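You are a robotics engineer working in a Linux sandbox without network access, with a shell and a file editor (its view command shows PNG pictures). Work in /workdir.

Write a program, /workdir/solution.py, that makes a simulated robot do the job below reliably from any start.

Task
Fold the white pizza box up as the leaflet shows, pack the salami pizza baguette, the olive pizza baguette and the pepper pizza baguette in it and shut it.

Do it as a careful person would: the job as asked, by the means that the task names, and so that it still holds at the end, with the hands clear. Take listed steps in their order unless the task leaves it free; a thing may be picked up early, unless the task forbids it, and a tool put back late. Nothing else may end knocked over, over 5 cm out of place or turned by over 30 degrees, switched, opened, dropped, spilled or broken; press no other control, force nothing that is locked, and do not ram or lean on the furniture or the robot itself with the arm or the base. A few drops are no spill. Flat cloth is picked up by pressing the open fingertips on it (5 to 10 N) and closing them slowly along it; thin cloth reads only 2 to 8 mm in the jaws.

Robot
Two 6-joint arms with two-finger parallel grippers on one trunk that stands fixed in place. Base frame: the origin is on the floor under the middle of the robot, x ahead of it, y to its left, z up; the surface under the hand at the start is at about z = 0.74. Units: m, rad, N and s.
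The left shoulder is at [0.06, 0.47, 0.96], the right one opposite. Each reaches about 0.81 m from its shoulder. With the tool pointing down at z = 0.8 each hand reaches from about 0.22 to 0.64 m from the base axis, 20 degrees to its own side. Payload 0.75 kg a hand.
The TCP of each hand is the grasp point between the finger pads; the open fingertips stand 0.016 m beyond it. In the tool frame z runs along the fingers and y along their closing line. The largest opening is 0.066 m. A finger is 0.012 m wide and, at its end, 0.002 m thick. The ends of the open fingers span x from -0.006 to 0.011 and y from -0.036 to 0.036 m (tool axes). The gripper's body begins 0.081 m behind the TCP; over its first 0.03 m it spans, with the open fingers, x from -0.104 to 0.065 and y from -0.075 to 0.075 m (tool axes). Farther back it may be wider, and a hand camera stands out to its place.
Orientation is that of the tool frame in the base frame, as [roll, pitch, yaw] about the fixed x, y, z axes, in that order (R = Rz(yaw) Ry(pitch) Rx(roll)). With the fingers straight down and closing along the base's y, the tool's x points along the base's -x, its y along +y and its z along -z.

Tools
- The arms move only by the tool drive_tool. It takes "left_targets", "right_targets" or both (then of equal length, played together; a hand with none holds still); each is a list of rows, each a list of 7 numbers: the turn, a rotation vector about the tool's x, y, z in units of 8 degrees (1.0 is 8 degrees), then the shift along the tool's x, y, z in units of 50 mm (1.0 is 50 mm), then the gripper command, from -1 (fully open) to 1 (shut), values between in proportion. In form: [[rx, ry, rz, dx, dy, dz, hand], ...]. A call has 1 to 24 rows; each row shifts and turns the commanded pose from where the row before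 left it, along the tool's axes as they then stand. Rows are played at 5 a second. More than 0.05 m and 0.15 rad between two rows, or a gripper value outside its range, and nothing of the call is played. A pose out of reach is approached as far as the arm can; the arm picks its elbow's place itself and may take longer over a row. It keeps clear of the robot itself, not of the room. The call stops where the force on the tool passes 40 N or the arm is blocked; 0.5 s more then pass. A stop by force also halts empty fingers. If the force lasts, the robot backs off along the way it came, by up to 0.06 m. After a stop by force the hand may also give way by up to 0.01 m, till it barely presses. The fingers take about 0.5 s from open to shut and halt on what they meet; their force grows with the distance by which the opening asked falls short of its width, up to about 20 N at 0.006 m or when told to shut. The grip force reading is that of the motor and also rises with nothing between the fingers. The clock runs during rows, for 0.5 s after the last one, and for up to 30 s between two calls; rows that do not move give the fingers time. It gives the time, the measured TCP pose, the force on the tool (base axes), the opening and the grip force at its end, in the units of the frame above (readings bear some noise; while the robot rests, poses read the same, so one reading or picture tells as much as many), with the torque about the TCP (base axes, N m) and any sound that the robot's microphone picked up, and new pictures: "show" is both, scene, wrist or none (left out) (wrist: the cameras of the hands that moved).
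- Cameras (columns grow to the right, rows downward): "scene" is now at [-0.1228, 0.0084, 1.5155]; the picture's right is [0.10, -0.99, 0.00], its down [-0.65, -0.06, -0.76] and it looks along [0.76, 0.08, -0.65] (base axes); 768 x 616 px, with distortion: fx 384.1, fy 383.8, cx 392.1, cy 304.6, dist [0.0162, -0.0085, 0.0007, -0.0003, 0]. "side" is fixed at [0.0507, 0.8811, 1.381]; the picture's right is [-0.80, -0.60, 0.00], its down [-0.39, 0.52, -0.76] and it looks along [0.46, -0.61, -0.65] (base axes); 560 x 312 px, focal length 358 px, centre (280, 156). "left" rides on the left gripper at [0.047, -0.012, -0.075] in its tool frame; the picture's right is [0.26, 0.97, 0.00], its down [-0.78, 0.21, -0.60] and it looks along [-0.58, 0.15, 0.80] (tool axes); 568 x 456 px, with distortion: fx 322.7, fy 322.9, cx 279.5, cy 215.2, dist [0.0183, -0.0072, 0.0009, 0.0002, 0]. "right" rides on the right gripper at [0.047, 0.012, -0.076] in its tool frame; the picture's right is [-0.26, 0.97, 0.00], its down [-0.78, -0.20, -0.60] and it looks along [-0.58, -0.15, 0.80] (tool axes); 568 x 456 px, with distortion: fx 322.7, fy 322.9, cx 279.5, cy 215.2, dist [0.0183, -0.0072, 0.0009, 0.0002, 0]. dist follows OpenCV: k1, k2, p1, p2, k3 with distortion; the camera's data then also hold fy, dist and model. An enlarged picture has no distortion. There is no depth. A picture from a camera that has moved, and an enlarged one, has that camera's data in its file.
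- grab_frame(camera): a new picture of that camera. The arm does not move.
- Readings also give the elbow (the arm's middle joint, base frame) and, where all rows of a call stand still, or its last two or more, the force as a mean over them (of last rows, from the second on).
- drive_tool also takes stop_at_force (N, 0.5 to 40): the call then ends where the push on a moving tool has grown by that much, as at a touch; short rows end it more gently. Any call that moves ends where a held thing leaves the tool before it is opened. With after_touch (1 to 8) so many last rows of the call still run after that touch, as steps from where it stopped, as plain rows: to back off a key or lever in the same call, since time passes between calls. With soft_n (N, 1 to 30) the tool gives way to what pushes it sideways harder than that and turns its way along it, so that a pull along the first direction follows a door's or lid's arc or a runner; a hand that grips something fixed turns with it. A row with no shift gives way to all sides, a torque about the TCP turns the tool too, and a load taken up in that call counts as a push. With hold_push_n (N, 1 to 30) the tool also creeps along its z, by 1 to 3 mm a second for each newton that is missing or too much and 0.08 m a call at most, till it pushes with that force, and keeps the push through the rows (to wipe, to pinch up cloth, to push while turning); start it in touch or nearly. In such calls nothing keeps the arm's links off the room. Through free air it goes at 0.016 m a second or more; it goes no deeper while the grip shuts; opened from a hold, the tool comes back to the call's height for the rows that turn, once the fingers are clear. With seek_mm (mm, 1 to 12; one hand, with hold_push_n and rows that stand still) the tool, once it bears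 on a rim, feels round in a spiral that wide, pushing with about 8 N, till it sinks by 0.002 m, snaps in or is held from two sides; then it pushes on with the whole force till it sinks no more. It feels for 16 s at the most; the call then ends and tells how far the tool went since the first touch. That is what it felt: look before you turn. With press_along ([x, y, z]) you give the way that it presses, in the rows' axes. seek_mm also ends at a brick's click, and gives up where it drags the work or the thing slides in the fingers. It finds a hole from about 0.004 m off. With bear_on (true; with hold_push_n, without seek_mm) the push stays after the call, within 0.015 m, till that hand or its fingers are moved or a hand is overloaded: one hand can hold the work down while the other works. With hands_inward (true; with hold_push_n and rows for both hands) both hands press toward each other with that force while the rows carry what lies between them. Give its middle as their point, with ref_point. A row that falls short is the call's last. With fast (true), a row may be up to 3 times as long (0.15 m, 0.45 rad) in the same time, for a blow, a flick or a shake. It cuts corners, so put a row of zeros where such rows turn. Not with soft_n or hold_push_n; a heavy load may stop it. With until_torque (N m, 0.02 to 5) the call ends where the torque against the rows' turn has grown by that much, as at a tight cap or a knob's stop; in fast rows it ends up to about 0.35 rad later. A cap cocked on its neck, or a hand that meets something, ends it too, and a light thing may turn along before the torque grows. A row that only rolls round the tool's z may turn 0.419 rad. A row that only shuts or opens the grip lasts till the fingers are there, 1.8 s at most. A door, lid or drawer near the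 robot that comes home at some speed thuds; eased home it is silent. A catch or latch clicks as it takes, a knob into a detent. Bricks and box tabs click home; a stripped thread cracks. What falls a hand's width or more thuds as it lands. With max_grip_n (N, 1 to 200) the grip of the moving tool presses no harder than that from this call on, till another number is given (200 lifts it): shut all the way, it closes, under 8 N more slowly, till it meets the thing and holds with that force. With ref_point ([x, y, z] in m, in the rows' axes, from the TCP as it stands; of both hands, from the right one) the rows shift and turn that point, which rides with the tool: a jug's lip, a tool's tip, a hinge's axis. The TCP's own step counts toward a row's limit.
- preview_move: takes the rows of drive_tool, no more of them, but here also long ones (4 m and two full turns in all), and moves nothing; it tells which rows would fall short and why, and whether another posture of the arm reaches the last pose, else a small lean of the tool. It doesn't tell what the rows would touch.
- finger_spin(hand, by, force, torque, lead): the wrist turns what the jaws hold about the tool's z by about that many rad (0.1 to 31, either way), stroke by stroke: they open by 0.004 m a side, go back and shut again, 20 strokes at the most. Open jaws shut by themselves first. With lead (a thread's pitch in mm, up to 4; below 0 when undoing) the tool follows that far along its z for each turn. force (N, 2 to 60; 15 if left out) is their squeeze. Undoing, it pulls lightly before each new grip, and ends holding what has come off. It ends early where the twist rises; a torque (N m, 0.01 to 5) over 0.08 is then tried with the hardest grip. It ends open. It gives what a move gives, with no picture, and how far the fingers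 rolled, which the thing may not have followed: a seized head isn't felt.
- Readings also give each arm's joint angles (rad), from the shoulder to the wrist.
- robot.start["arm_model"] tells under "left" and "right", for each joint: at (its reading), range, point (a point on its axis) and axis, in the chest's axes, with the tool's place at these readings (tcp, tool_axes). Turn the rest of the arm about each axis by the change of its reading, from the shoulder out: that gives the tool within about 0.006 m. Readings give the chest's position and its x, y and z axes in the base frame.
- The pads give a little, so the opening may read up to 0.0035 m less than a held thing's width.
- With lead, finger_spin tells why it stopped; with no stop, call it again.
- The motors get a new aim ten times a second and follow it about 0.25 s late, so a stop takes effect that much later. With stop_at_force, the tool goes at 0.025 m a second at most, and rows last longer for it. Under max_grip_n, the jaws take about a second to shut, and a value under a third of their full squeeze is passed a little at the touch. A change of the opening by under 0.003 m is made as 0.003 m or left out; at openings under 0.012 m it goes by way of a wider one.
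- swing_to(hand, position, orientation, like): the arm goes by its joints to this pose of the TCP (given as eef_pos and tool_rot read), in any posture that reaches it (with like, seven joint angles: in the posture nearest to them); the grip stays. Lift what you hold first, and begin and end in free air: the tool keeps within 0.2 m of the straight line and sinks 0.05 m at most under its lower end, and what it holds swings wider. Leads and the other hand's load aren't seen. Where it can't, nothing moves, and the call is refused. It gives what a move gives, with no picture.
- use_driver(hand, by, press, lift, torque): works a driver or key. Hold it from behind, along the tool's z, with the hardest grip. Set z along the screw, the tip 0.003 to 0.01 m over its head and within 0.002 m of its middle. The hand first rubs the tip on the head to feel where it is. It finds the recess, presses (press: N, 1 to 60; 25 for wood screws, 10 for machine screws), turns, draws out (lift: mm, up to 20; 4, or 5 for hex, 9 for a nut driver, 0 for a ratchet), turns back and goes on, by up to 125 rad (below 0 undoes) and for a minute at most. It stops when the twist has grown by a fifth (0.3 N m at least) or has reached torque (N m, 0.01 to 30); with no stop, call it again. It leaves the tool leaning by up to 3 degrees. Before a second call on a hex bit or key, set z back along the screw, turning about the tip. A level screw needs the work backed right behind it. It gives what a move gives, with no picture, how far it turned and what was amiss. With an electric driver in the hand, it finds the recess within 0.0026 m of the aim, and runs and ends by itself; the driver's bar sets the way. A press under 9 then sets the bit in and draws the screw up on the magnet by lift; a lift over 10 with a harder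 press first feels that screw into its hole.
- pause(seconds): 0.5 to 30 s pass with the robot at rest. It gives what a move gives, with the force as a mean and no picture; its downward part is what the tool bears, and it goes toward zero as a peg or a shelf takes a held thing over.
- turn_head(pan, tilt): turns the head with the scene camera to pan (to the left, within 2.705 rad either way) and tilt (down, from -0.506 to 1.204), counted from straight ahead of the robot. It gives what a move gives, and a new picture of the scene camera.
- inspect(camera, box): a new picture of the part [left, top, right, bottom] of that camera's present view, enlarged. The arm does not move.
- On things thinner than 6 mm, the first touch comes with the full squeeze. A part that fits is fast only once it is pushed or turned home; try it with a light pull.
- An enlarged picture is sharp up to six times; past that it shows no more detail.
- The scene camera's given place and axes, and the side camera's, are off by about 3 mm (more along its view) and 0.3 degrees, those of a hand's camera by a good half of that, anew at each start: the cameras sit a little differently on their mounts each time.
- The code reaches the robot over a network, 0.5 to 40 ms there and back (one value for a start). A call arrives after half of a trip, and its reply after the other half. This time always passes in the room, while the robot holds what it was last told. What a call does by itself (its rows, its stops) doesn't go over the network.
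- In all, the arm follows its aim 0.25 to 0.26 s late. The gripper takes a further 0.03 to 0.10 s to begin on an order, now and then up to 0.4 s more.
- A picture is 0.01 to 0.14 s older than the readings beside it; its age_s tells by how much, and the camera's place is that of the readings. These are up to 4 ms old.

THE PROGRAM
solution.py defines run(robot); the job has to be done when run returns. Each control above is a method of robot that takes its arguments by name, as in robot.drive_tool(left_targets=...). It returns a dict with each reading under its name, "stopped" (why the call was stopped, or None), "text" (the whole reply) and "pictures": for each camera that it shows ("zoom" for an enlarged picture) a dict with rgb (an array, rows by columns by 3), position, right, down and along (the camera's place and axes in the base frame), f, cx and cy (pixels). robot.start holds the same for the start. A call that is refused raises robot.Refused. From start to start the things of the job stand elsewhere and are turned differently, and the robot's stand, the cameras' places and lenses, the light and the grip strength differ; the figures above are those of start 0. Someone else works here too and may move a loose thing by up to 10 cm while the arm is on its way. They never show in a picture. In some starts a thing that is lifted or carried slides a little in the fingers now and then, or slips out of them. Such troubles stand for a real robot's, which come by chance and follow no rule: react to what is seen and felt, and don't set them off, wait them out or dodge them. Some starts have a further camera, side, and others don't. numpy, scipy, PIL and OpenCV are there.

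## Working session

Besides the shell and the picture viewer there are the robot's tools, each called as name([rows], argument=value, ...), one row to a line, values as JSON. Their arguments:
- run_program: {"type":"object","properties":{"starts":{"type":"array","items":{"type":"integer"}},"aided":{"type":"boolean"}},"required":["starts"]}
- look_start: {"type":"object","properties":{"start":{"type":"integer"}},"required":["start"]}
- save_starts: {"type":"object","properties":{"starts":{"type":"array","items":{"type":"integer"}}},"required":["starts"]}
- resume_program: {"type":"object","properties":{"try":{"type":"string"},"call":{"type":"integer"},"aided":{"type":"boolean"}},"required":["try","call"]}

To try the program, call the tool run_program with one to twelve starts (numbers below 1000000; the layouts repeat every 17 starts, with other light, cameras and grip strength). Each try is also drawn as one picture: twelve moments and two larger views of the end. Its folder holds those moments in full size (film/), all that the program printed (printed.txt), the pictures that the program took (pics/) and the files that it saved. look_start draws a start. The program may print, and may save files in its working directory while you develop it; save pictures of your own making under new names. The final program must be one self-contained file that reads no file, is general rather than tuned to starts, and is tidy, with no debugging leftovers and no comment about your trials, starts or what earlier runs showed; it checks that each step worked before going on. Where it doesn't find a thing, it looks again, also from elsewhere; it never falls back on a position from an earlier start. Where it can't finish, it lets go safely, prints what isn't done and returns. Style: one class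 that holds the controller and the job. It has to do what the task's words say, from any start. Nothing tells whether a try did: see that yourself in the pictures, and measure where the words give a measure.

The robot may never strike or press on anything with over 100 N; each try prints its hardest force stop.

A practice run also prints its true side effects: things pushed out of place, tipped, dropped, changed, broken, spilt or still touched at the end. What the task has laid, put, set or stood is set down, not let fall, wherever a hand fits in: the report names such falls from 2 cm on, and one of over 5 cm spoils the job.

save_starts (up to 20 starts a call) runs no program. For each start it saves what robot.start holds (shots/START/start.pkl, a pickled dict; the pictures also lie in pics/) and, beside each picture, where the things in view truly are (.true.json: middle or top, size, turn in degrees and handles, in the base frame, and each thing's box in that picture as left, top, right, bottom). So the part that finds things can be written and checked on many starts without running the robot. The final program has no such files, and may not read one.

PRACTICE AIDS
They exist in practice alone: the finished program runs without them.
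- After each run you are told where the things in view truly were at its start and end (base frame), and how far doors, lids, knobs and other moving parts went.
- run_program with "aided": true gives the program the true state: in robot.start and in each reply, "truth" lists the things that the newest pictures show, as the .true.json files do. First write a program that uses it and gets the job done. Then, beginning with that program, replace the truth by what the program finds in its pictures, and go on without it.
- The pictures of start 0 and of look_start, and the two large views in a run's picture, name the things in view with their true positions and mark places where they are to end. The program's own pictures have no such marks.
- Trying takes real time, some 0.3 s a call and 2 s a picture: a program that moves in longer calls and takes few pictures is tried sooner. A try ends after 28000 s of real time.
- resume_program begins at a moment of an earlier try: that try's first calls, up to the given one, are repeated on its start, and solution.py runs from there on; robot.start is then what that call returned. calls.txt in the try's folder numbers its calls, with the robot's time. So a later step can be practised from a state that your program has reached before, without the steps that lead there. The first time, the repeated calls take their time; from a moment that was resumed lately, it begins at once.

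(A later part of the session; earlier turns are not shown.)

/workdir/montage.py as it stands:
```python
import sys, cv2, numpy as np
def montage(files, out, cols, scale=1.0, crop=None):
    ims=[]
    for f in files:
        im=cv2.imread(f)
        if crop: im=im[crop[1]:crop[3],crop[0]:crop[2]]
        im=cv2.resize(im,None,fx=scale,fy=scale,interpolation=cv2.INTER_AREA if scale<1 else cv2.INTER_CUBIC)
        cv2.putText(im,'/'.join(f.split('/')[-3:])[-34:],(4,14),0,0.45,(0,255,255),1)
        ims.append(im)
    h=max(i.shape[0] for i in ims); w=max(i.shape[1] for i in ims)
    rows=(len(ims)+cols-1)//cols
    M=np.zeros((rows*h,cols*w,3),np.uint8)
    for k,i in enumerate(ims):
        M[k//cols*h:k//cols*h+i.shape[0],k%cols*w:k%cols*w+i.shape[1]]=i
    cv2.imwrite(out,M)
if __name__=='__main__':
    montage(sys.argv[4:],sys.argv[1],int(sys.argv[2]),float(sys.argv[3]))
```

```bash
cd /workdir && sed -n 189,320p runs/090_start199/log.txt | cut -c1-230
```

```text
 182   483  CHECKPOINT 3 call 182
 182   483  == 3 set the near side wall upright
 183   484  CHECKPOINT 4 call 183
 183   484  == 4 fold the ears in
 183   484  fold_ears
 183   484   restore_blank
 183   484   approach right [   0. -190.   11.] [   0. -190.   71.]
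 186   491      . r 26 at [  -1.1 -191.2   72.1] off [-1.1 -1.2  1.1] 0.5° w 40.8/40 F [-0. -2.  3.] 
 187   491    LOOK ok 0.86 (0.1s) box [404.  90.] -0.3 err [-4.4  0.7] 0.2 |NS 83/84 FS 87/86 FB -6/? FF -5/-6 
 188   491    HAND right ok 0.91 (0.9s) tip moved [-0.6 -1.3 -0.9] joints [ 0.5 -0.   0.5 -3.6 -1.5  2.6] base [-10.    1.6   2.8]
 189   493      . r 1 at [  -0.3 -189.7   71.6] off [-0.3  0.3  0.6] 0.3° w 40.8/40 F [-7. -5.  3.] 
 190   495      . r 5 at [   0.4 -190.2   11.2] off [ 0.4 -0.2  0.2] 0.1° w 40.8/40 F [-5. -4.  5.] 
 190   495   press_down right 8
 191   495      . r 1 at [   0.7 -190.    10.5] off [0.7 0.  1.5] 0.4° w 40.8/40 F [-6. -5.  6.] 
 192   498      . r 10 at [   4.  -187.1   10.2] off [4.  2.9 1.2] 1.1° w 40.8/40 F [-6. -5. 11.] hold_push_n bear_on
 192   498   fold_back_ear far
 192   498    take left [114. 149.  28.] 0.03
 192   498     approach left [114. 149.  28.]
 193   503        . l 23 at [117.9 148.3  81.6] off [-0.8 -0.4 -1.2] 0.2° w 28.8/30 F [-12.   6.   2.] 
 194   503      LOOK ok 0.87 (0.1s) box [408.  93.] -0.1 err [-4.5  0.5] 0.4 |NS 83/84 FS 86/86 FB -6/-7 FF -5/-6 
 195   503      HAND left ok 0.85 (0.9s) tip moved [-0.5  0.1  0.2] joints [-0.  -0.2  0.4 -0.   2.4  2.6] base [5.  0.1 0.4]
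 196   505        . l 1 at [118.  147.5  81.3] off [-0.6 -1.2 -1.4] 0.1° w 28.8/30 F [-13.   6.   0.] 
 197   506        . l 5 at [114.2 148.2  27.5] off [ 0.3 -0.5 -0.5] 0.3° w 28.8/30 F [ 4. -1.  3.] 
 197   506     pinch left
 198   508        . l 5 at [113.3 149.   24.5] off [-0.5  0.3 -3.5] 0.4° w 2.0/0 F [1. 1. 4.] 
 198   508    crease left -6.37 150 84 20
 200   518       . l 40 at [86.5 64.8 28.6] off [ 0.4  1.1 -1.8] 0.3° w 1.8/0 F [-12.  10.   1.] 
 203   543       . l 17 at [ 64.4 109.1  31. ] off [ 0.8  1.  -1.4] 0.3° w 1.8/0 F [12. -8. -5.] 
 203   543    let_go left 0.024
 204   544       . l 3 at [ 65.8 109.7  33.6] off [2.2 1.6 1.2] 0.3° w 23.8/24 F [ 5. -3. -4.] max_grip_n
 205   545       . l 3 at [ 70.6 107.7  92.5] off [ 1.8 -0.3  0.4] 0.3° w 23.8/24 F [-0. -0. -5.] 
 206   550      . l 21 at [-106.3  503.4  311.5] off [-2.2 -1.   1.8] 0.0° w 29.7/30 F [8. 4. 2.] 
 207   550    LOOK ok 0.88 (0.5s) box [408.  94.] -0.0 err [-4.4  0.8] 0.3 |NS 83/84 FS 85/85 FB 84/84 FF -6/-6 
 207   550   fold_back_ear near
 207   550    take left [-110.  149.   28.] 0.03
 207   550     approach left [-110.  149.   28.]
 209   558        . l 28 at [-112.8  147.9   85.2] off [ 2.  -1.1  2.2] 0.2° w 29.7/30 F [ 2. -1.  4.] 
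 210   558      LOOK ok 0.87 (0.2s) box [408.  94.] 0.0 err [-4.2  0.7] 0.3 |NS 83/84 FS 85/? FB 85/84 FF -5/-6 
 211   558      HAND left ok 0.96 (1.1s) tip moved [-0.6 -0.2  0.1] joints [-0.1 -0.2  0.5 -0.   2.4  2.5] base [ 4.4 -0.5  0.4]
 212   560        . l 1 at [-112.1  146.9   85.3] off [ 2.8 -2.1  2.2] 0.3° w 29.7/30 F [-5.  4.  0.] 
 213   561        . l 5 at [-109.   148.1   29.6] off [ 1.  -0.9  1.3] 0.2° w 29.7/30 F [ 1. -2.  4.] 
 214   562        . l 1 at [-109.6  148.6   28.4] off [ 0.5 -0.4  0.1] 0.1° w 29.7/30 F [ 1. -2.  4.] 
 214   562     pinch left
 215   564        . l 5 at [-109.5  149.5   28.3] off [ 0.6  0.5 -0. ] 0.1° w 1.8/0 F [-2.  2.  6.] 
 215   564    crease left -1.07 150 84 20
 217   572       . l 38 at [-84.6  65.3  30. ] off [ 1.5  1.6 -0.4] 0.7° w 2.0/0 F [ 3. -2.  3.] 
 220   597       . l 17 at [-63.4 108.3  32.4] off [0.1 0.2 0. ] 0.3° w 1.8/0 F [ 4. -3. -3.] 
 220   597    let_go left 0.024
 221   599       . l 3 at [-63.8 108.1  32.5] off [-0.2 -0.   0.1] 0.1° w 23.8/24 F [ 4. -4. -3.] max_grip_n
 222   600       . l 3 at [-68.  106.9  92.9] off [ 0.8 -1.2  0.7] 0.4° w 23.8/24 F [ 0.  1. -5.] 
 223   605      . l 22 at [-103.3  501.8  310.7] off [ 0.7 -1.5  1. ] 0.1° w 29.7/30 F [ 2.  0. -5.] 
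 224   605    LOOK ok 0.87 (0.7s) box [409.  95.] 0.0 err [-4.3  0.7] 0.2 |NS 84/85 FS 86/84 NB 85/85 FB 84/84 FF -5/-6 
 224   605   fold_front_ear far
 224   605    approach left [ 137. -156.   37.] [ 136. -155.   86.]
 226   613       . l 32 at [ 138.2 -155.1   83.3] off [ 2.3 -0.5 -2.3] 0.2° w 0.0/0 F [-14.  12.   3.] 
 227   613     LOOK ok 0.86 (0.2s) box [409.  95.] 0.0 err [-4.3  0.8] 0.1 |NS 84/85 FS 86/84 NB 85/85 FB 84/84 FF -5/-6 
 228   613     HAND left FAIL 0.38 (1.4s) tip moved [0. 0. 0.] joints [-0.1 -0.2  0.5 -0.   2.4  2.5] base [ 4.5 -0.5  0.4]
 229   616       . l 1 at [ 137.3 -154.8   80. ] off [ 1.4 -0.2 -5.6] 0.6° w 0.0/0 F [ 5. -3.  1.] 
 230   616        film true box [413.  94.] -0.0 NS85 FS84 NB85 FB84 FF-6
 231   618       . l 5 at [ 149.  -154.    52.9] off [12.1  1.7 16. ] 2.8° w 0.0/0 F [-7.  9. 13.] 
 232   618        film true box [413.  94.] -0.0 NS85 FS66 NB85 FB84 FF-6
 233   619       . l 1 at [ 140.7 -156.9   36.1] off [ 3.8 -1.2 -0.8] 0.8° w 0.0/0 F [ 3. -0.  5.] 
 234   619        film true box [413.  94.] -0.1 NS85 FS45 FB84 FF-4
 235   619       . l 1 at [ 131.6 -157.2   26.7] off [ -5.3  -1.5 -10.2] 1.6° w 0.0/0 F [10. -8. -4.] 
 236   619        film true box [413.  94.] -0.1 NS85 FS41 FB84 FF-4
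 237   620       . l 1 at [ 131.6 -156.8   28.1] off [-5.3 -1.  -8.8] 1.0° w 0.0/0 F [ 12. -12.  -6.] 
 238   620        film true box [413.  94.] -0.1 NS85 FS43 FB84 FF-4
 239   624      . l 17 at [ 68.4 -90.9  23.7] off [-6.6  0.8 -8.4] 1.3° w 0.0/0 F [ 14. -12.  -5.] 
 240   624       film true box [413.  94.] -0.1 NS85 FS66 NB85 FB84 FF-4
 243   648      . l 10 at [  76.5 -143.    74. ] off [-4.9 -1.5 -9. ] 1.2° w 0.0/0 F [ 0.  1. -6.] 
 244   648       film true box [413.  94.] -0.1 NS85 FS66 NB85 FB84 FF-4
 246   656      . l 32 at [-103.5  501.1  312.1] off [ 0.8 -1.9  2.4] 0.3° w 31.0/30 F [8. 3. 2.] 
 247   656    LOOK ok 0.89 (0.8s) box [409.  95.] 0.0 err [-4.3  0.7] 0.2 |NS 84/85 FS 68/66 NB 85/85 FB 84/84 FF -2/-4 
 247   656   fold_front_ear near
 247   656    approach left [-130. -152.   32.] [-130. -152.   82.]
 249   665       . l 33 at [-128.7 -155.    82.2] off [ 1.1 -2.6  0. ] 0.1° w 0.0/0 F [-5.  9.  2.] 
 250   665     LOOK ok 0.87 (0.2s) box [409.  95.] 0.1 err [-4.2  0.8] 0.2 |NS 84/85 FS 69/66 NB 85/85 FB 84/84 FF -2/-4 
 251   665     HAND left FAIL 0.45 (1.2s) tip moved [0. 0. 0.] joints [-0.1 -0.2  0.5 -0.   2.4  2.5] base [ 4.5 -0.5  0.3]
 252   667       . l 1 at [-128.9 -156.7   82.3] off [ 0.8 -4.3  0.1] 0.4° w 0.0/0 F [-4. 10.  3.] 
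 253   667        film true box [413.  94.] -0.3 NS85 FS66 NB85 FB84 FF-4
 254   669       . l 5 at [-129.3 -154.6   31.6] off [ 0.4 -2.1 -0.6] 0.3° w 0.0/0 F [ 0. -1.  4.] 
 255   669        film true box [413.  94.] -0.3 NS85 FS66 NB85 FB84 FF-4
 256   670       . l 1 at [-131.5 -151.9   28.8] off [-1.7  0.5 -3.4] 0.6° w 0.0/0 F [  5. -10.  -4.] 
 257   670        film true box [413.  94.] -0.3 NS85 FS66 NB85 FB84 FF-4
 258   670       . l 1 at [-130.5 -151.6   28. ] off [-0.8  0.8 -4.2] 0.2° w 0.0/0 F [  5. -12.  -5.] 
 259   670        film true box [413.  94.] -0.3 NS85 FS66 NB85 FB84 FF-4
 260   671       . l 1 at [-129.4 -151.8   31.6] off [ 0.4  0.7 -0.5] 0.2° w 0.0/0 F [-0. -0. -4.] 
 261   671        film true box [413.  94.] -0.3 NS85 FS66 NB85 FB84 FF-4
 262   675      . l 15 at [-78.2 -95.5  38.2] off [-1.4 -3.9  6.1] 1.1° w 0.0/0 F [  5. -10.  -1.] 
 263   675       film true box [414.  94.] -0.3 NS92 FS66 NB85 FB84 NF144 FF-4
 266   699      . l 10 at [ -82.3 -140.1   81.9] off [-0.3  0.  -0.2] 0.3° w 0.0/0 F [-1.  0. -5.] 
 267   699       film true box [414.  95.] -0.3 NS85 FS66 NB85 FB84 NF86 FF-4
 269   706      . l 32 at [-104.2  502.4  311. ] off [-0.3 -0.4  1.3] 0.1° w 31.0/30 F [6. 2. 2.] 
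 270   706    LOOK ok 0.89 (0.7s) box [410.  95.] -0.0 err [-3.9  0.7] 0.3 |NS 84/85 FS 68/66 NB 85/85 FB 84/84 NF 85/86 FF -2/-4 
 272   709     . r 3 at [   3.2 -189.3   73.5] off [1.3 0.9 3.2] 0.4° w 40.8/40 F [ 2.  4. -5.] 
 274   716     . r 26 at [-110.6 -708.6  315. ] off [ 0.5 -0.   3.8] 0.8° w 40.8/40 F [ 3. -1. -3.] 
 275   716   LOOK ok 0.90 (0.2s) box [409.  94.] -0.2 err [-4.6  0.2] -0.2 |NS 84/? FS 68/? NB 85/? FB 84/? NF 85/? 
 275   716  fold_ears
 275   716   restore_blank
 275   716   approach right [   0. -190.   11.] [   0. -190.   71.]
 277   722      . r 26 at [  -0.8 -191.4   69.5] off [-0.8 -1.4 -1.5] 0.4° w 40.8/40 F [-0. -1.  3.] 
 278   722    LOOK ok 0.88 (0.2s) box [409.  94.] -0.2 err [-4.2  0.6] 0.1 |NS 84/85 FS 68/66 NB 85/85 FB 84/84 NF 85/86 FF -2/-4 
 279   722    HAND right ok 0.83 (1.3s) tip moved [0.7 0.2 0.1] joints [ 0.6 -0.   0.6 -3.6 -1.7  2.8] base [-8.5  1.3  3.4]
 280   724      . r 1 at [  -0.6 -190.2   69.2] off [-0.6 -0.2 -1.8] 0.3° w 40.8/40 F [ 7.  4. -6.] 
 281   726      . r 5 at [   0.2 -188.8   11.5] off [0.2 1.2 0.5] 0.2° w 40.8/40 F [-6. -6.  5.] 
 281   726   press_down right 8
 282   727      . r 1 at [   1.4 -187.8   10.4] off [1.4 2.2 1.4] 0.3° w 40.8/40 F [-6. -6.  7.] 
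 283   729      . r 10 at [   2.9 -185.8   10.1] off [2.9 4.2 1.1] 0.8° w 40.8/40 F [-7. -7. 12.] hold_push_n bear_on
 283   729   fold_front_ear far
 283   729    approach left [ 151. -157.   39.] [ 149. -156.   86.]
 285   737       . l 32 at [ 151.7 -156.1   83.1] off [ 2.4 -0.4 -3.3] 0.3° w 0.0/0 F [-14.  11.   3.] 
 286   737     LOOK ok 0.84 (0.2s) box [412.  97.] 0.2 err [-4.   0.6] 0.1 |NS 84/85 FS 69/66 NB 85/85 FB 84/84 NF 85/86 FF -3/-4 
 287   737     HAND left FAIL 0.35 (1.3s) tip moved [0. 0. 0.] joints [-0.1 -0.3  0.5 -0.   2.4  2.5] base [ 4.6 -0.5  0.3]
 288   740       . l 1 at [ 150.5 -156.6   80.8] off [ 1.2 -0.8 -5.6] 0.5° w 0.0/0 F [ 8. -6. -6.] 
 289   740        film true box [416.  97.] -0.0 NS85 FS66 NB85 FB84 NF86 FF-4
 290   742       . l 5 at [ 164.5 -157.5   59.9] off [13.6 -0.  20.7] 4.5° w 0.0/0 F [-1.  4. 14.] 
 291   742        film true box [416.  97.] -0.0 NS85 FS40 NB85 FB84 NF86 FF-3
 292   742       . l 1 at [ 166.8 -154.8   54.9] off [15.9  2.6 15.8] 3.9° w 0.0/0 F [12. -1.  9.] 
 293   742        film true box [412.  97.] 1.0 NS85 FS31 NB85 FB84 NF86 FF-2
 294   743       . l 1 at [ 146.2 -157.5   26.1] off [ -4.7  -0.1 -13. ] 1.7° w 0.0/0 F [10. -5.  5.] 
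 295   743        film true box [410.  97.] 1.7 NS85 NB85 FB84 NF86
 296   744       . l 1 at [ 144.  -157.4   26.1] off [ -6.9  -0.  -13. ] 2.2° w 0.0/0 F [ 8. -5. -4.] 
 297   744        film true box [410.  97.] 1.7 NS85 NB85 FB84 NF86
 298   748      . l 17 at [ 76.1 -95.   15. ] off [-15.1  -3.3 -17.2] 3.9° w 0.0/0 F [ 15. -13.  -6.] 
 299   748       film true box [410.  97.] 1.6 NS85 FS26 NB85 FB84 NF86
 302   772      . l 10 at [  84.2 -146.2   67.2] off [-13.8  -4.  -16.2] 3.3° w 0.0/0 F [-1.  2. -4.] 
 303   772       film true box [410.  98.] 1.7 NS85 FS26 NB85 FB84 NF86
 305   780      . l 32 at [-105.2  500.   309.5] off [ 0.6 -0.4 -0.2] 0.3° w 31.0/30 F [7. 3. 2.] 
 306   780    LOOK ok 0.86 (0.7s) box [406.  98.] 1.9 err [-4.3  0.5] 0.3 |NS 84/85 FS 24/26 NB 85/85 FB 84/84 NF 85/86 
 308   783     . r 3 at [   2.3 -187.6   69. ] off [ 0.9  0.2 -1.1] 0.3° w 40.8/40 F [-0.  1. -4.] 
 310   789     . r 26 at [-127.4 -707.5  316.2] off [ 1.6 -0.1  4.9] 0.9° w 40.8/40 F [ 6. -3.  1.] 
 311   789   LOOK ok 0.86 (0.2s) box [406.  97.] 1.6 err [-4.4  0.7] 0.6 |NS 84/? FS 24/? NB 85/? FB 84/? NF 85/? 
```

```bash
cd /workdir && ls runs/090_start199/pics | grep -v json | sed -n 1,140p | tr '\n' ' '; sed -n 1,115p job.py
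```

```text
000_left.png 000_right.png 000_scene.png 000_side.png 008_scene.png 009_zoom.png 010_zoom.png 011_zoom.png 012_zoom.png 015_zoom.png 016_left.png 020_zoom.png 021_left.png 025_zoom.png 026_left.png 030_zoom.png 031_left.png 037_zoom.png 038_right.png 044_zoom.png 045_left.png 057_zoom.png 061_zoom.png 062_left.png 082_zoom.png 083_zoom.png 085_zoom.png 086_left.png 118_zoom.png 124_zoom.png 125_right.png 135_zoom.png 136_left.png 156_zoom.png 157_zoom.png 158_zoom.png 161_zoom.png 162_left.png 181_zoom.png 182_zoom.png 185_zoom.png 186_left.png 218_zoom.png 224_zoom.png 225_right.png 232_zoom.png 233_left.png 246_zoom.png 250_zoom.png 251_left.png 265_zoom.png 268_zoom.png 269_left.png 271_zoom.png 273_zoom.png 275_zoom.png 277_zoom.png 279_zoom.png 281_zoom.png 286_zoom.png 289_zoom.png 292_zoom.png 293_left.png 295_zoom.png 298_zoom.png 300_zoom.png 302_zoom.png 304_zoom.png 306_zoom.png 310_zoom.png 314_zoom.png 319_zoom.png 322_zoom.png 323_right.png 330_zoom.png 331_left.png 333_zoom.png 336_zoom.png 338_zoom.png 340_zoom.png 342_zoom.png 344_zoom.png 348_zoom.png 351_zoom.png 357_zoom.png 360_zoom.png 361_right.png 370_zoom.png 371_left.png 373_zoom.png 375_zoom.png 377_zoom.png 379_zoom.png 381_zoom.png 384_zoom.png 388_zoom.png 391_zoom.png 396_zoom.png 400_zoom.png 401_right.png 410_zoom.png 411_left.png 413_zoom.png 414_zoom.png 424_scene.png 425_zoom.png 426_zoom.png 429_zoom.png 430_right.png 438_zoom.png 439_left.png 441_zoom.png 443_zoom.png 445_zoom.png 447_zoom.png 449_zoom.png 451_zoom.png 456_zoom.png 459_zoom.png 464_zoom.png 467_zoom.png 468_right.png 478_zoom.png 479_left.png 481_zoom.png 483_zoom.png 485_zoom.png 487_zoom.png 489_zoom.png 491_zoom.png 495_zoom.png 498_zoom.png 504_zoom.png """Fold a pizza box as its leaflet shows, pack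 three baguettes in it and shut it.

One filter holds the box's place, its hinge angles and the errors of the cameras and the arms.
It is fed by fitting the card's edges to pictures. Every step is planned in the box's frame,
checked by a new look and repeated if it has missed.

Box frame: the origin is under the middle of the bottom, X points away from the robot, Y toward
the lid and Z up. A hand pose is (point between the fingertips, orientation, opening) in it.
Lengths are in metres. Angles are in degrees, except for joints and inside the filter.
"""
import re
from contextlib import suppress
from functools import partial
from itertools import product
from types import SimpleNamespace

import cv2
import numpy as np
from scipy.ndimage import gaussian_filter1d, map_coordinates
from scipy.spatial import cKDTree
from scipy.spatial.transform import Rotation


def vec(*values):
    return np.array(values, float)


def unit(v):
    return v / (np.linalg.norm(v, axis=-1, keepdims=True) + 1e-12)


def sind(angle):
    return np.sin(np.radians(angle))


def cosd(angle):
    return np.cos(np.radians(angle))


def heading(v):
    return np.degrees(np.arctan2(v[1], v[0]))


def rotmat(v):
    return cv2.Rodrigues(np.asarray(v, float))[0]


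def rotvec(matrix):
    return Rotation.from_matrix(matrix).as_rotvec()


def Rx(angle):
    return rotmat((np.radians(angle), 0, 0))


def Ry(angle):
    return rotmat((0, np.radians(angle), 0))


def Rz(angle):
    return rotmat((0, 0, np.radians(angle)))


def steps(first, last, size):
    """Even steps of at most this size, without the first value and with the last."""
    return np.linspace(first, last, int(np.ceil(abs(last - first) / size)) + 1)[1:]


def block(*spans, spacing=0.014):
    """Points on the faces of a cuboid."""
    axes = [np.r_[low, steps(low, high, spacing)] for low, high in spans]
    return np.array([p for p in product(*axes) if any(v in span for v, span in zip(p, spans))])


def mirrored(outline):
    return [(-x, y) for x, y in outline[::-1]]


def symmetric(*half):
    return list(half) + mirrored(half)


# The arms.
SHOULDER = {"left": vec(0.06, 0.47, 0.96), "right": vec(0.06, -0.47, 0.96)}
SENSE = {"left": -1, "right": 1}
UPPER_ARM, UPPER_ARM_BEND, FOREARM, HAND = 0.30585, 0.1958, 0.300, 0.1997
TOOL_AXES = np.array([[0, 0, 1], [0, 1, 0], [-1, 0, 0]], float)
JOINT_RANGE = np.radians([[-170, -100, 14, -172, 6, -172], [170, 69, 170, 172, 124, 172]])
JOINT_GRACE = np.outer((-1, 1), np.radians([0, 1, 0, 0, 2, 12]))
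JOINT_EASE = np.radians([[-170, -90, 34, -170, 21, -170], [170, 65.5, 165, 170, 120, 170]])
PARKED = np.radians([-28, -14, 104, 0, 90, 0])
OPEN = 0.066
TIP = vec(0.002, 0, 0.016)
DOWN = np.diag([-1.0, 1, -1])
JAWS_X, JAWS_X_FLIPPED = Rz(-90) @ DOWN, Rz(90) @ DOWN
LEVEL = Ry(-90) @ JAWS_X
FINGER = block((-0.008, 0.008), (0, 0.02), (-0.09, -0.04))
FINGER = np.vstack([FINGER, block((-0.006, 0.006), (0, 0.004), (-0.028, 0))])
HAND_BODY = {name: np.vstack([
    block((-0.035, 0.035), (-0.075, 0.075), (-0.111, -0.081)),
    block((-0.032, 0.032), (-0.03, 0.03), (-0.22, -0.111)),
    block((-0.104, -0.06), (-0.022, 0.022), (-0.125, -0.085)),
    block((-0.07, -0.03), (-0.015, 0.015), (-0.15, -0.115)),
    block((0.035, 0.065), (sense * 0.012 - 0.013, sense * 0.012 + 0.013), (-0.095, -0.068)),
]) - TIP for name, sense in SENSE.items()}
JOINT_STRIDE = np.radians([4, 4, 6, 8, 7, 8])

# The room: the middle of the arms' workspace, and heights over the table.
WORKSPACE = vec(0.48, 0.2, 0.74, 0)
PLATFORM_FRONT, PLATFORM_HEIGHT, CLUTTER_HEIGHT, HAND_ROOM = 0.16, 0.093, 0.12, 0.1

# The food. A shape is half its length, half its width and its corners' radius.
SAUCE, SAUCE_HEIGHT, TRAY, TRAY_FLOOR = (0.069, 0.021, 0.018), 0.0245, (0.125, 0.1, 0.01), 0.004
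SLOTS = {"salami": 0.051, "olive": -0.051, "pepper": 0.0}
LIFT, JUST_ABOVE, HOLD_DOWN = 0.077, 0.026, vec(0, 0, -0.003)
```

```bash
cd /workdir && P=runs/090_start199/pics; python3 montage.py m1.png 3 0.8 $P/268_zoom.png $P/269_left.png $P/271_zoom.png $P/273_zoom.png $P/275_zoom.png $P/281_zoom.png; sed -n 115,265p job.py; sed -n 510,600p job.py
```

```text
LIFT, JUST_ABOVE, HOLD_DOWN = 0.077, 0.026, vec(0, 0, -0.003)


def arm_frames(name, q):
    """The fingertip point, the tool's axes, and the axis and origin of each joint."""
    sense, q = SENSE[name], np.degrees(q)
    turret = Rz(sense * q[0])
    elbow = SHOULDER[name] + UPPER_ARM * (turret @ Ry(q[1] + np.degrees(UPPER_ARM_BEND) - 90))[:, 0]
    forearm = turret @ Ry(q[1] + q[2] - 90)
    wrist = elbow + FOREARM * forearm[:, 0]
    rolled = forearm @ Rx(sense * q[3])
    tool = rolled @ Ry(q[4]) @ Rx(sense * q[5]) @ TOOL_AXES
    axes = [vec(0, 0, sense), turret[:, 1], turret[:, 1],
            sense * forearm[:, 0], rolled[:, 1], sense * tool[:, 2]]
    origins = [SHOULDER[name]] * 2 + [elbow] + [wrist] * 3
    return wrist + tool @ (TIP + (0, 0, HAND)), tool, np.array(axes), np.array(origins)


def arm_joints(name, point, tool):
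    """The joint angles for a fingertip point and the tool's axes; a straight arm if too far."""
    sense = SENSE[name]
    wrist = point - tool @ (TIP + (0, 0, HAND)) - SHOULDER[name]
    span = min(np.linalg.norm(wrist), UPPER_ARM + FOREARM - 1e-6)
    rise = np.arctan2(wrist[2], np.hypot(*wrist[:2]))
    upper = rise + np.arccos((UPPER_ARM**2 + span**2 - FOREARM**2) / (2 * UPPER_ARM * span))
    fore = rise - np.arccos((FOREARM**2 + span**2 - UPPER_ARM**2) / (2 * FOREARM * span))
    m = (Rz(heading(wrist)) @ rotmat((0, -fore, 0))).T @ tool @ TOOL_AXES.T
    return vec(sense * np.radians(heading(wrist)), np.pi / 2 - upper - UPPER_ARM_BEND,
               upper - fore + UPPER_ARM_BEND, sense * np.arctan2(m[1, 0], -m[2, 0]),
               np.arccos(np.clip(m[0, 0], -1, 1)), sense * np.arctan2(m[0, 1], m[0, 2]))


def within(q, limits):
    return bool(((q >= limits[0]) & (q <= limits[1])).all())


def by_finger(side, point, tool, opening, back=0.0):
    """The pose that puts one finger's inner face at a point, this far back from its end."""
    return point - tool @ vec(0, side * opening / 2, -back), tool, opening


def moved(pose, offset):
    return (pose[0] + offset, *pose[1:])


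def joint_lag(q, way):
    """How far the soft joints stay behind their aim, by weight and by friction."""
    out = UPPER_ARM * np.sin(q[1] + UPPER_ARM_BEND) + FOREARM * np.sin(q[1] + q[2]) - 0.42
    weight = vec(0, -1.2 - 2.5 * out, -0.5 - 0.5 * out, 0, 0.05, 0)
    return np.radians(weight + way * vec(0.15, 1.05 + 2.2 * out, 0.48, 0.2, 0.25, 0.15))


# The blank, drawn flat. Each panel has a parent, a point on its hinge, its axis and an outline.
CARD, WALL = 0.003, 0.0495
SIDE = [(0.1065, -0.1045), (0.156, -0.1045), (0.156, 0.1045), (0.1065, 0.1045)]
FRONT_EAR = [(0.11, -0.164), (0.1445, -0.164), (0.1545, -0.1445), (0.1545, -0.1033), (0.11, -0.1033)]
BACK_EAR = [(0.11, 0.1033), (0.1545, 0.1033), (0.1545, 0.14), (0.1445, 0.1595), (0.11, 0.1595)]
WING = [(0.1015, 0.1625), (0.11, 0.164), (0.121, 0.172), (0.131, 0.184), (0.1433, 0.206),
        (0.1433, 0.3365), (0.1015, 0.352)]
PANELS = {
    "bottom": (None, None, None, symmetric((0.1065, -0.1065), (0.1065, 0.1065))),
    "near side": ("bottom", (-0.1065, 0), (0, 1), mirrored(SIDE)),
    "far side": ("bottom", (0.1065, 0), (0, -1), SIDE),
    "near back ear": ("near side", (0, 0.1033), (1, 0), mirrored(BACK_EAR)),
    "far back ear": ("far side", (0, 0.1033), (1, 0), BACK_EAR),
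    "near front ear": ("near side", (0, -0.1033), (-1, 0), mirrored(FRONT_EAR)),
    "far front ear": ("far side", (0, -0.1033), (-1, 0), FRONT_EAR),
    "front wall": ("bottom", (0, -0.1065), (-1, 0), symmetric((0.108, -0.1567), (0.108, -0.1065))),
    "wall top": ("front wall", (0, -0.1557), (-1, 0), symmetric((0.1035, -0.1626), (0.1035, -0.1557))),
    "inner wall": ("wall top", (0, -0.1626), (-1, 0), symmetric(
        (0.043, -0.2105), (0.045, -0.2135), (0.077, -0.2135), (0.079, -0.2105), (0.101, -0.2105),
        (0.1035, -0.1626))),
    "back wall": ("bottom", (0, 0.1065), (1, 0), symmetric((0.107, 0.1065), (0.107, 0.1559))),
    "lid": ("back wall", (0, 0.1559), (1, 0), symmetric((0.103, 0.1559), (0.103, 0.359))),
    "near wing": ("lid", (-0.1015, 0), (0, 1), mirrored(WING)),
    "far wing": ("lid", (0.1015, 0), (0, -1), WING),
    "flap": ("lid", (0, 0.3575), (1, 0), symmetric((0.0965, 0.3575), (0.086, 0.3995))),
}
NAMES = list(PANELS)
SIDES = {"far": 1, "near": -1}
LOW_WALL, ROLL = 28, {"far": (0, 52), "near": (-13, 44)}
FRONT = ("front wall", "wall top", "inner wall")
TRIES = 6


def draw_blank():
    """A map of the flat blank, one cell a millimetre, that holds the number of each panel."""
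    cells = np.full((700, 400), -1, np.int16)
    for number, (*_, outline) in enumerate(PANELS.values()):
        corners = np.round((np.array(outline) + (0.2, 0.25)) * 16000).astype(np.int32)
        cv2.fillPoly(cells, [corners], number, shift=4)
    return cells


BLANK = draw_blank()


def panel_at(points):
    cell = np.clip((points[..., :2] + (0.2005, 0.2505)) * 1000, 0, (399, 699)).astype(int)
    return BLANK[cell[..., 1], cell[..., 0]]


def front_angles(rise, fold):
    """How the front's three hinges share a fold over the ears."""
    top = min(max(fold / 2, fold - 25), 90)
    return dict(zip(FRONT, (rise, top, fold - top)))


def sample_rims():
    """Points along every panel's outline: place, outward way, panel, and whether it is cut."""
    rows = []
    for number, (*_, outline) in enumerate(PANELS.values()):
        for a, b in zip(np.array(outline), np.roll(outline, -1, 0)):
            count, along = int(np.linalg.norm(b - a) / 0.006), unit(b - a)
            rows += [(*(a + (b - a) * (k + 0.5) / count), 0, along[1], -along[0], 0, number)
                     for k in range(count)]
    rows = np.array(rows)
    point, out = rows[:, :3], rows[:, 3:6]
    return point, out, rows[:, 6].astype(int), panel_at(point + 0.0015 * out) < 0


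def carried_by(hinge):
    """The panels that turn with this one."""
    return [hinge] + [n for child in NAMES if PANELS[child][0] == hinge for n in carried_by(child)]


def panel_frames(angles):
    """For hinge angles by name: how each panel is turned and shifted from the flat drawing."""
    frames = {"bottom": (np.eye(3), vec(0, 0, CARD / 2))}
    for name, (parent, pivot, axis, _) in list(PANELS.items())[1:]:
        turn, shift = frames[parent]
        turned = turn @ rotmat(vec(*axis, 0) * np.radians(angles[name]))
        frames[name] = turned, shift + (turn - turned) @ vec(*pivot, 0)
    return frames


RIM_POINT, RIM_OUT, RIM_PANEL, RIM_CUT = sample_rims()
FACE_POINT = np.array(list(product(np.arange(-0.15, 0.16, 0.012), np.arange(-0.21, 0.4, 0.012), [0])))
FACE_POINT = FACE_POINT[panel_at(FACE_POINT) >= 0]
CARD_POINT, CARD_PANEL = np.vstack([FACE_POINT, RIM_POINT]), np.r_[panel_at(FACE_POINT), RIM_PANEL]
CARRIES = np.array([[name in carried_by(hinge) for hinge in NAMES[1:]] for name in NAMES])

# The filter's state. JITTER is the error of one picture alone, and BOX is x, y, z and yaw. An arm
# has six joint offsets, a shift of its base, and the shift and the turn of its camera's mount.
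JITTER, HEAD, BOX, ANGLES = np.arange(6), np.arange(6, 12), np.arange(12, 16), np.arange(16, 30)
ARM = {"left": np.arange(30, 45), "right": np.arange(45, 60)}
HINGE = dict(zip(NAMES[1:], ANGLES))
ARM_DOUBT = np.r_[np.radians([1.3, 0.6, 0.6, 4, 2, 2.2]), 0.008, 0.004, 0.003, [0.0018] * 3, [0.002] * 3]
FIRST_DOUBT = np.r_[[1] * 6, 0.002, 0.002, 0.004, [0.004] * 3, 1, 1, 0.001, 1, [0.002] * 14,
                    ARM_DOUBT, ARM_DOUBT]

                course.append((self.solve(arm, point, tool), opening))
        self.state[BOX] = start
        self.play(arms, courses, **options)
        self.state[BOX] = start + change

    def body(self, arm, q, opening):
        """Points on the fingers, the hand and the forearm."""
        errors = self.state[ARM[arm.name]]
        point, tool, _, origins = arm_frames(arm.name, q + errors[:6])
        finger = FINGER + (0, opening / 2, 0)
        hand = point + np.vstack([finger, finger * (1, -1, 1), HAND_BODY[arm.name]]) @ tool.T
        forearm = np.linspace(origins[2], origins[3], 16)[:, None] + 0.032 * np.vstack([np.eye(3), -np.eye(3)])
        return np.vstack([hand, forearm.reshape(-1, 3)]) + errors[6:9]

    def room_gap(self, points):
        """How far points stay from the platform, the table, the tray and the things beside them."""
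        x, y, z = (points - (0, 0, self.state[BOX[2]])).T
        (right, left), front = self.free, self.edge - x
        solids = [(x - PLATFORM_FRONT, z - PLATFORM_HEIGHT), (front, z), (front, z - 0.025, y - right),
                  (front, z - CLUTTER_HEIGHT, np.minimum(y - right + 0.25, left - 0.01 - y))]
        return min(np.max(gaps, 0).min() for gaps in solids)

    def gaps(self, arm, targets):
        """How far the arm stays from everything else at each of these (joints, opening) targets."""
        other = self.left if arm is self.right else self.right
        near = cKDTree(np.vstack([self.card_points(), self.body(other, other.aim, other.opening)]))
        bodies = (self.body(arm, *target) for target in targets)
        return np.array([min(near.query(body, distance_upper_bound=0.05)[0].min(), self.room_gap(body))
                         for body in bodies])

    def travel(self, arm, goal, opening, least=0.008):
        """Take the arm to these joint angles by the clearest of several routes."""
        self.regain(arm)
        arm.trim, routes = np.zeros(6), [[goal]]
        for lift in np.radians([6, 14, 26, 40]):
            up = vec(0, -lift, 0, 0, 0, 0)
            routes += [[arm.aim + up, goal + up, goal], [arm.aim + up, PARKED, goal + up, goal]]
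        best = np.inf
        for route in routes:
            joints = [a + share * (b - a) for a, b in zip([arm.aim] + route, route)
                      for share in steps(0, 1, 1 / max(1, np.linalg.norm((b - a) / JOINT_STRIDE)))]
            if 0.1 * len(joints) < best and all(within(q, JOINT_RANGE) for q in joints):
                course = list(zip(joints, np.linspace(arm.opening, opening, len(joints) + 1)[1:]))
                gaps = self.gaps(arm, course)
                cost = 0.1 * len(course) + (np.maximum(0.045 - gaps, 0)**2).sum() / 0.012**2
                if cost < best and gaps[2:-2].min(initial=1) > least:
                    best, chosen = cost, course
        if best == np.inf:
            raise RuntimeError(f"the {arm.name} arm finds no free way")
        self.play([arm], [chosen])

    def park(self, arm):
        if np.abs(arm.aim - PARKED).max() > 0.1:
            self.travel(arm, PARKED, max(arm.opening, 0.03), least=0)

    def approach(self, arm, pose, hover=None):
        """Travel to a pose near the card, look from there, and glide in if the box still stands."""
        hover = hover or self.backed(arm, pose, 0.055)
        self.travel(arm, self.solve(arm, *hover[:2]), hover[2])
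        before = self.to_room(pose[0])
        self.look(arm)
        if np.linalg.norm(self.to_room(pose[0]) - before) > 0.02:
            raise RuntimeError("the box has moved")
        self.follow(arm, [hover])
        self.arrive(arm, pose)

    def check_place(self, arm, slack, trouble):
        if np.linalg.norm(self.hand(arm, self.joints(arm))[0] - self.hand(arm)[0]) > slack:
            raise RuntimeError(trouble)

    def holds(self, arm):
        return 0.0009 < self.width(arm) < 0.007

    def check_pinch(self, arm):
        if not self.holds(arm):
            raise RuntimeError(f"the {arm.name} hand doesn't hold the card")

    def pinch(self, arm):
        self.set_jaws(arm, [0.022, 0.013, 0, 0, 0])
        self.check_pinch(arm)

    def let_go(self, arm, opening=0.026, back=0.06):
        self.set_jaws(arm, [opening] * 3, max_grip_n=200)
        self.follow(arm, [self.backed(arm, self.hand(arm), back)])

    def clear_view(self, arm, angles):
        """Park an arm and see where the hinges stand that it has moved."""
        self.expect(angles)
        self.park(arm)
        self.look()
```

View /workdir/m1.png

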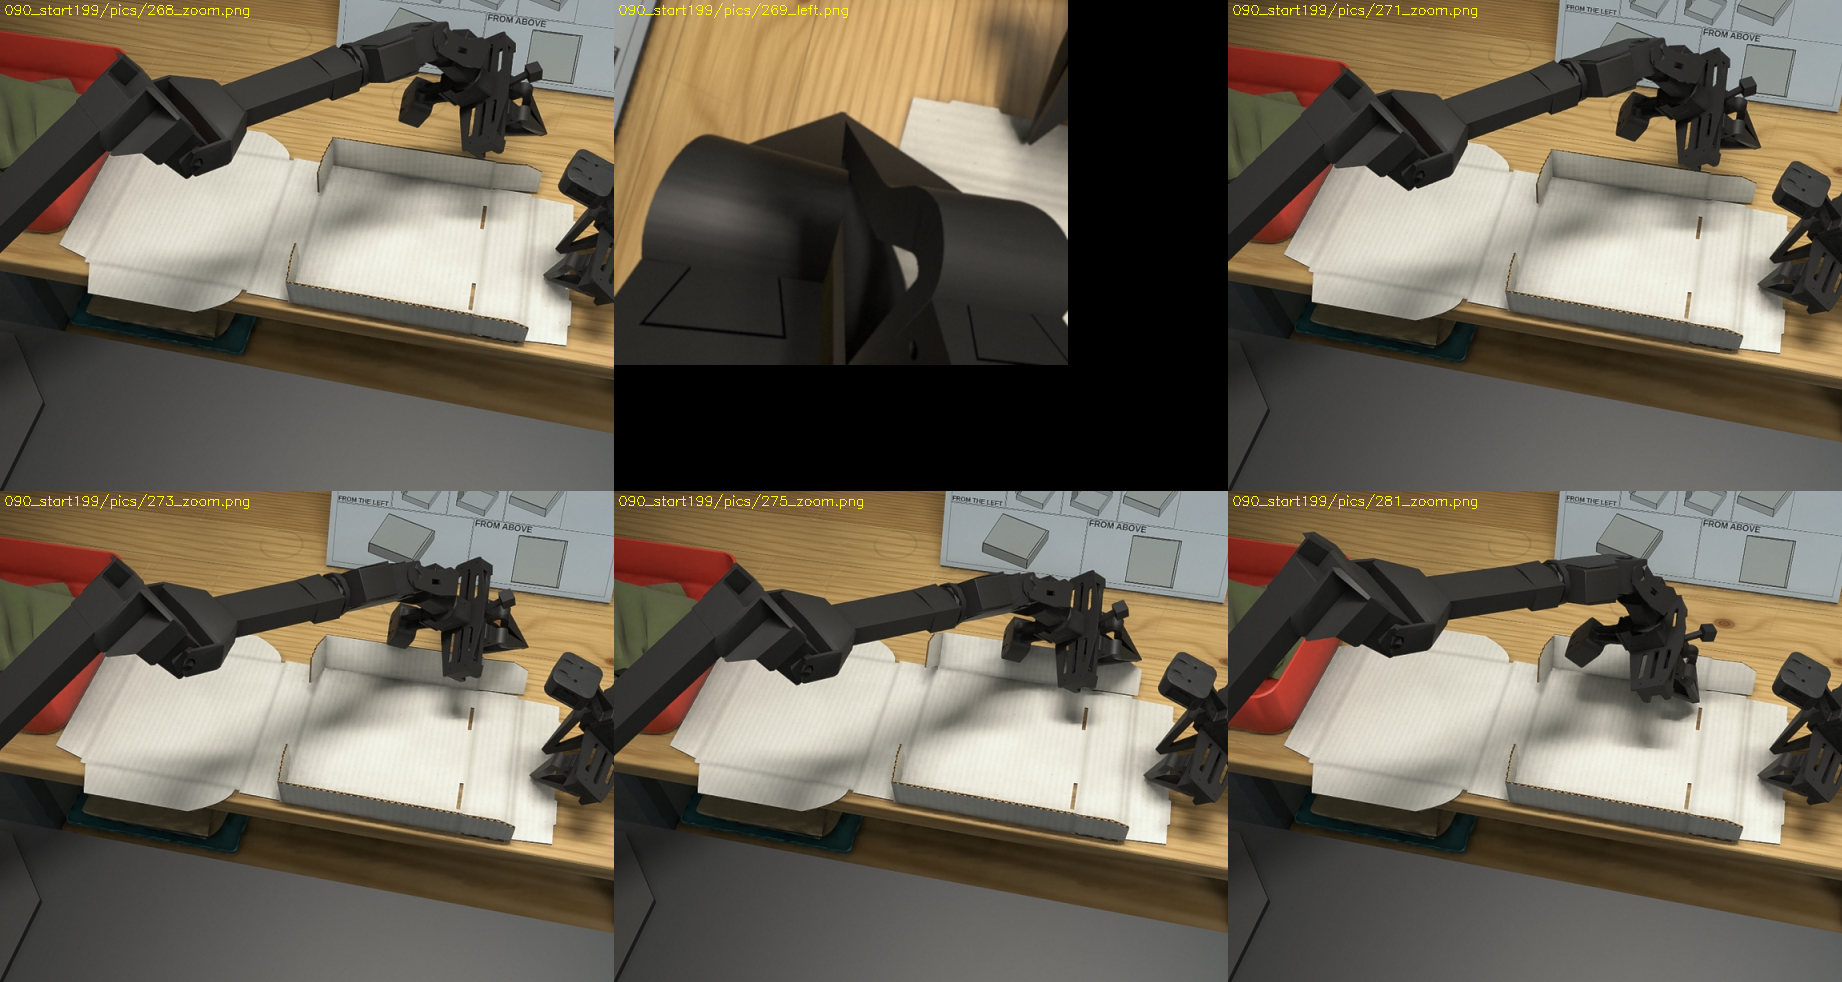

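```bash
cd /workdir && cat dev_solution.py | head -150; ls *.py | tr '\n' ' '
```

```text
import sys; sys.path.insert(0,'/workdir')
from wrap import run
body.py boxm.py cal1.py core.py dev.py dev_solution.py dry.py dry2.py dry2_ctx11.py dry3.py e1.py ev.py exp1.py exp_fault.py exp_near.py foodcal.py geo0.py grasps.py id1.py id2.py id3.py id4.py id5.py id6.py id7.py job.py job_ctx16.py job_ctx17.py job_ctx19a.py job_ctx19b.py kin.py lagfit.py lay.py lg.py montage.py old_collect.py ortho.py rep.py sol_chain.py sol_front.py sol_main.py solution.py t1.py t2.py t3.py wrap.py wrap_ctx11.py 
```

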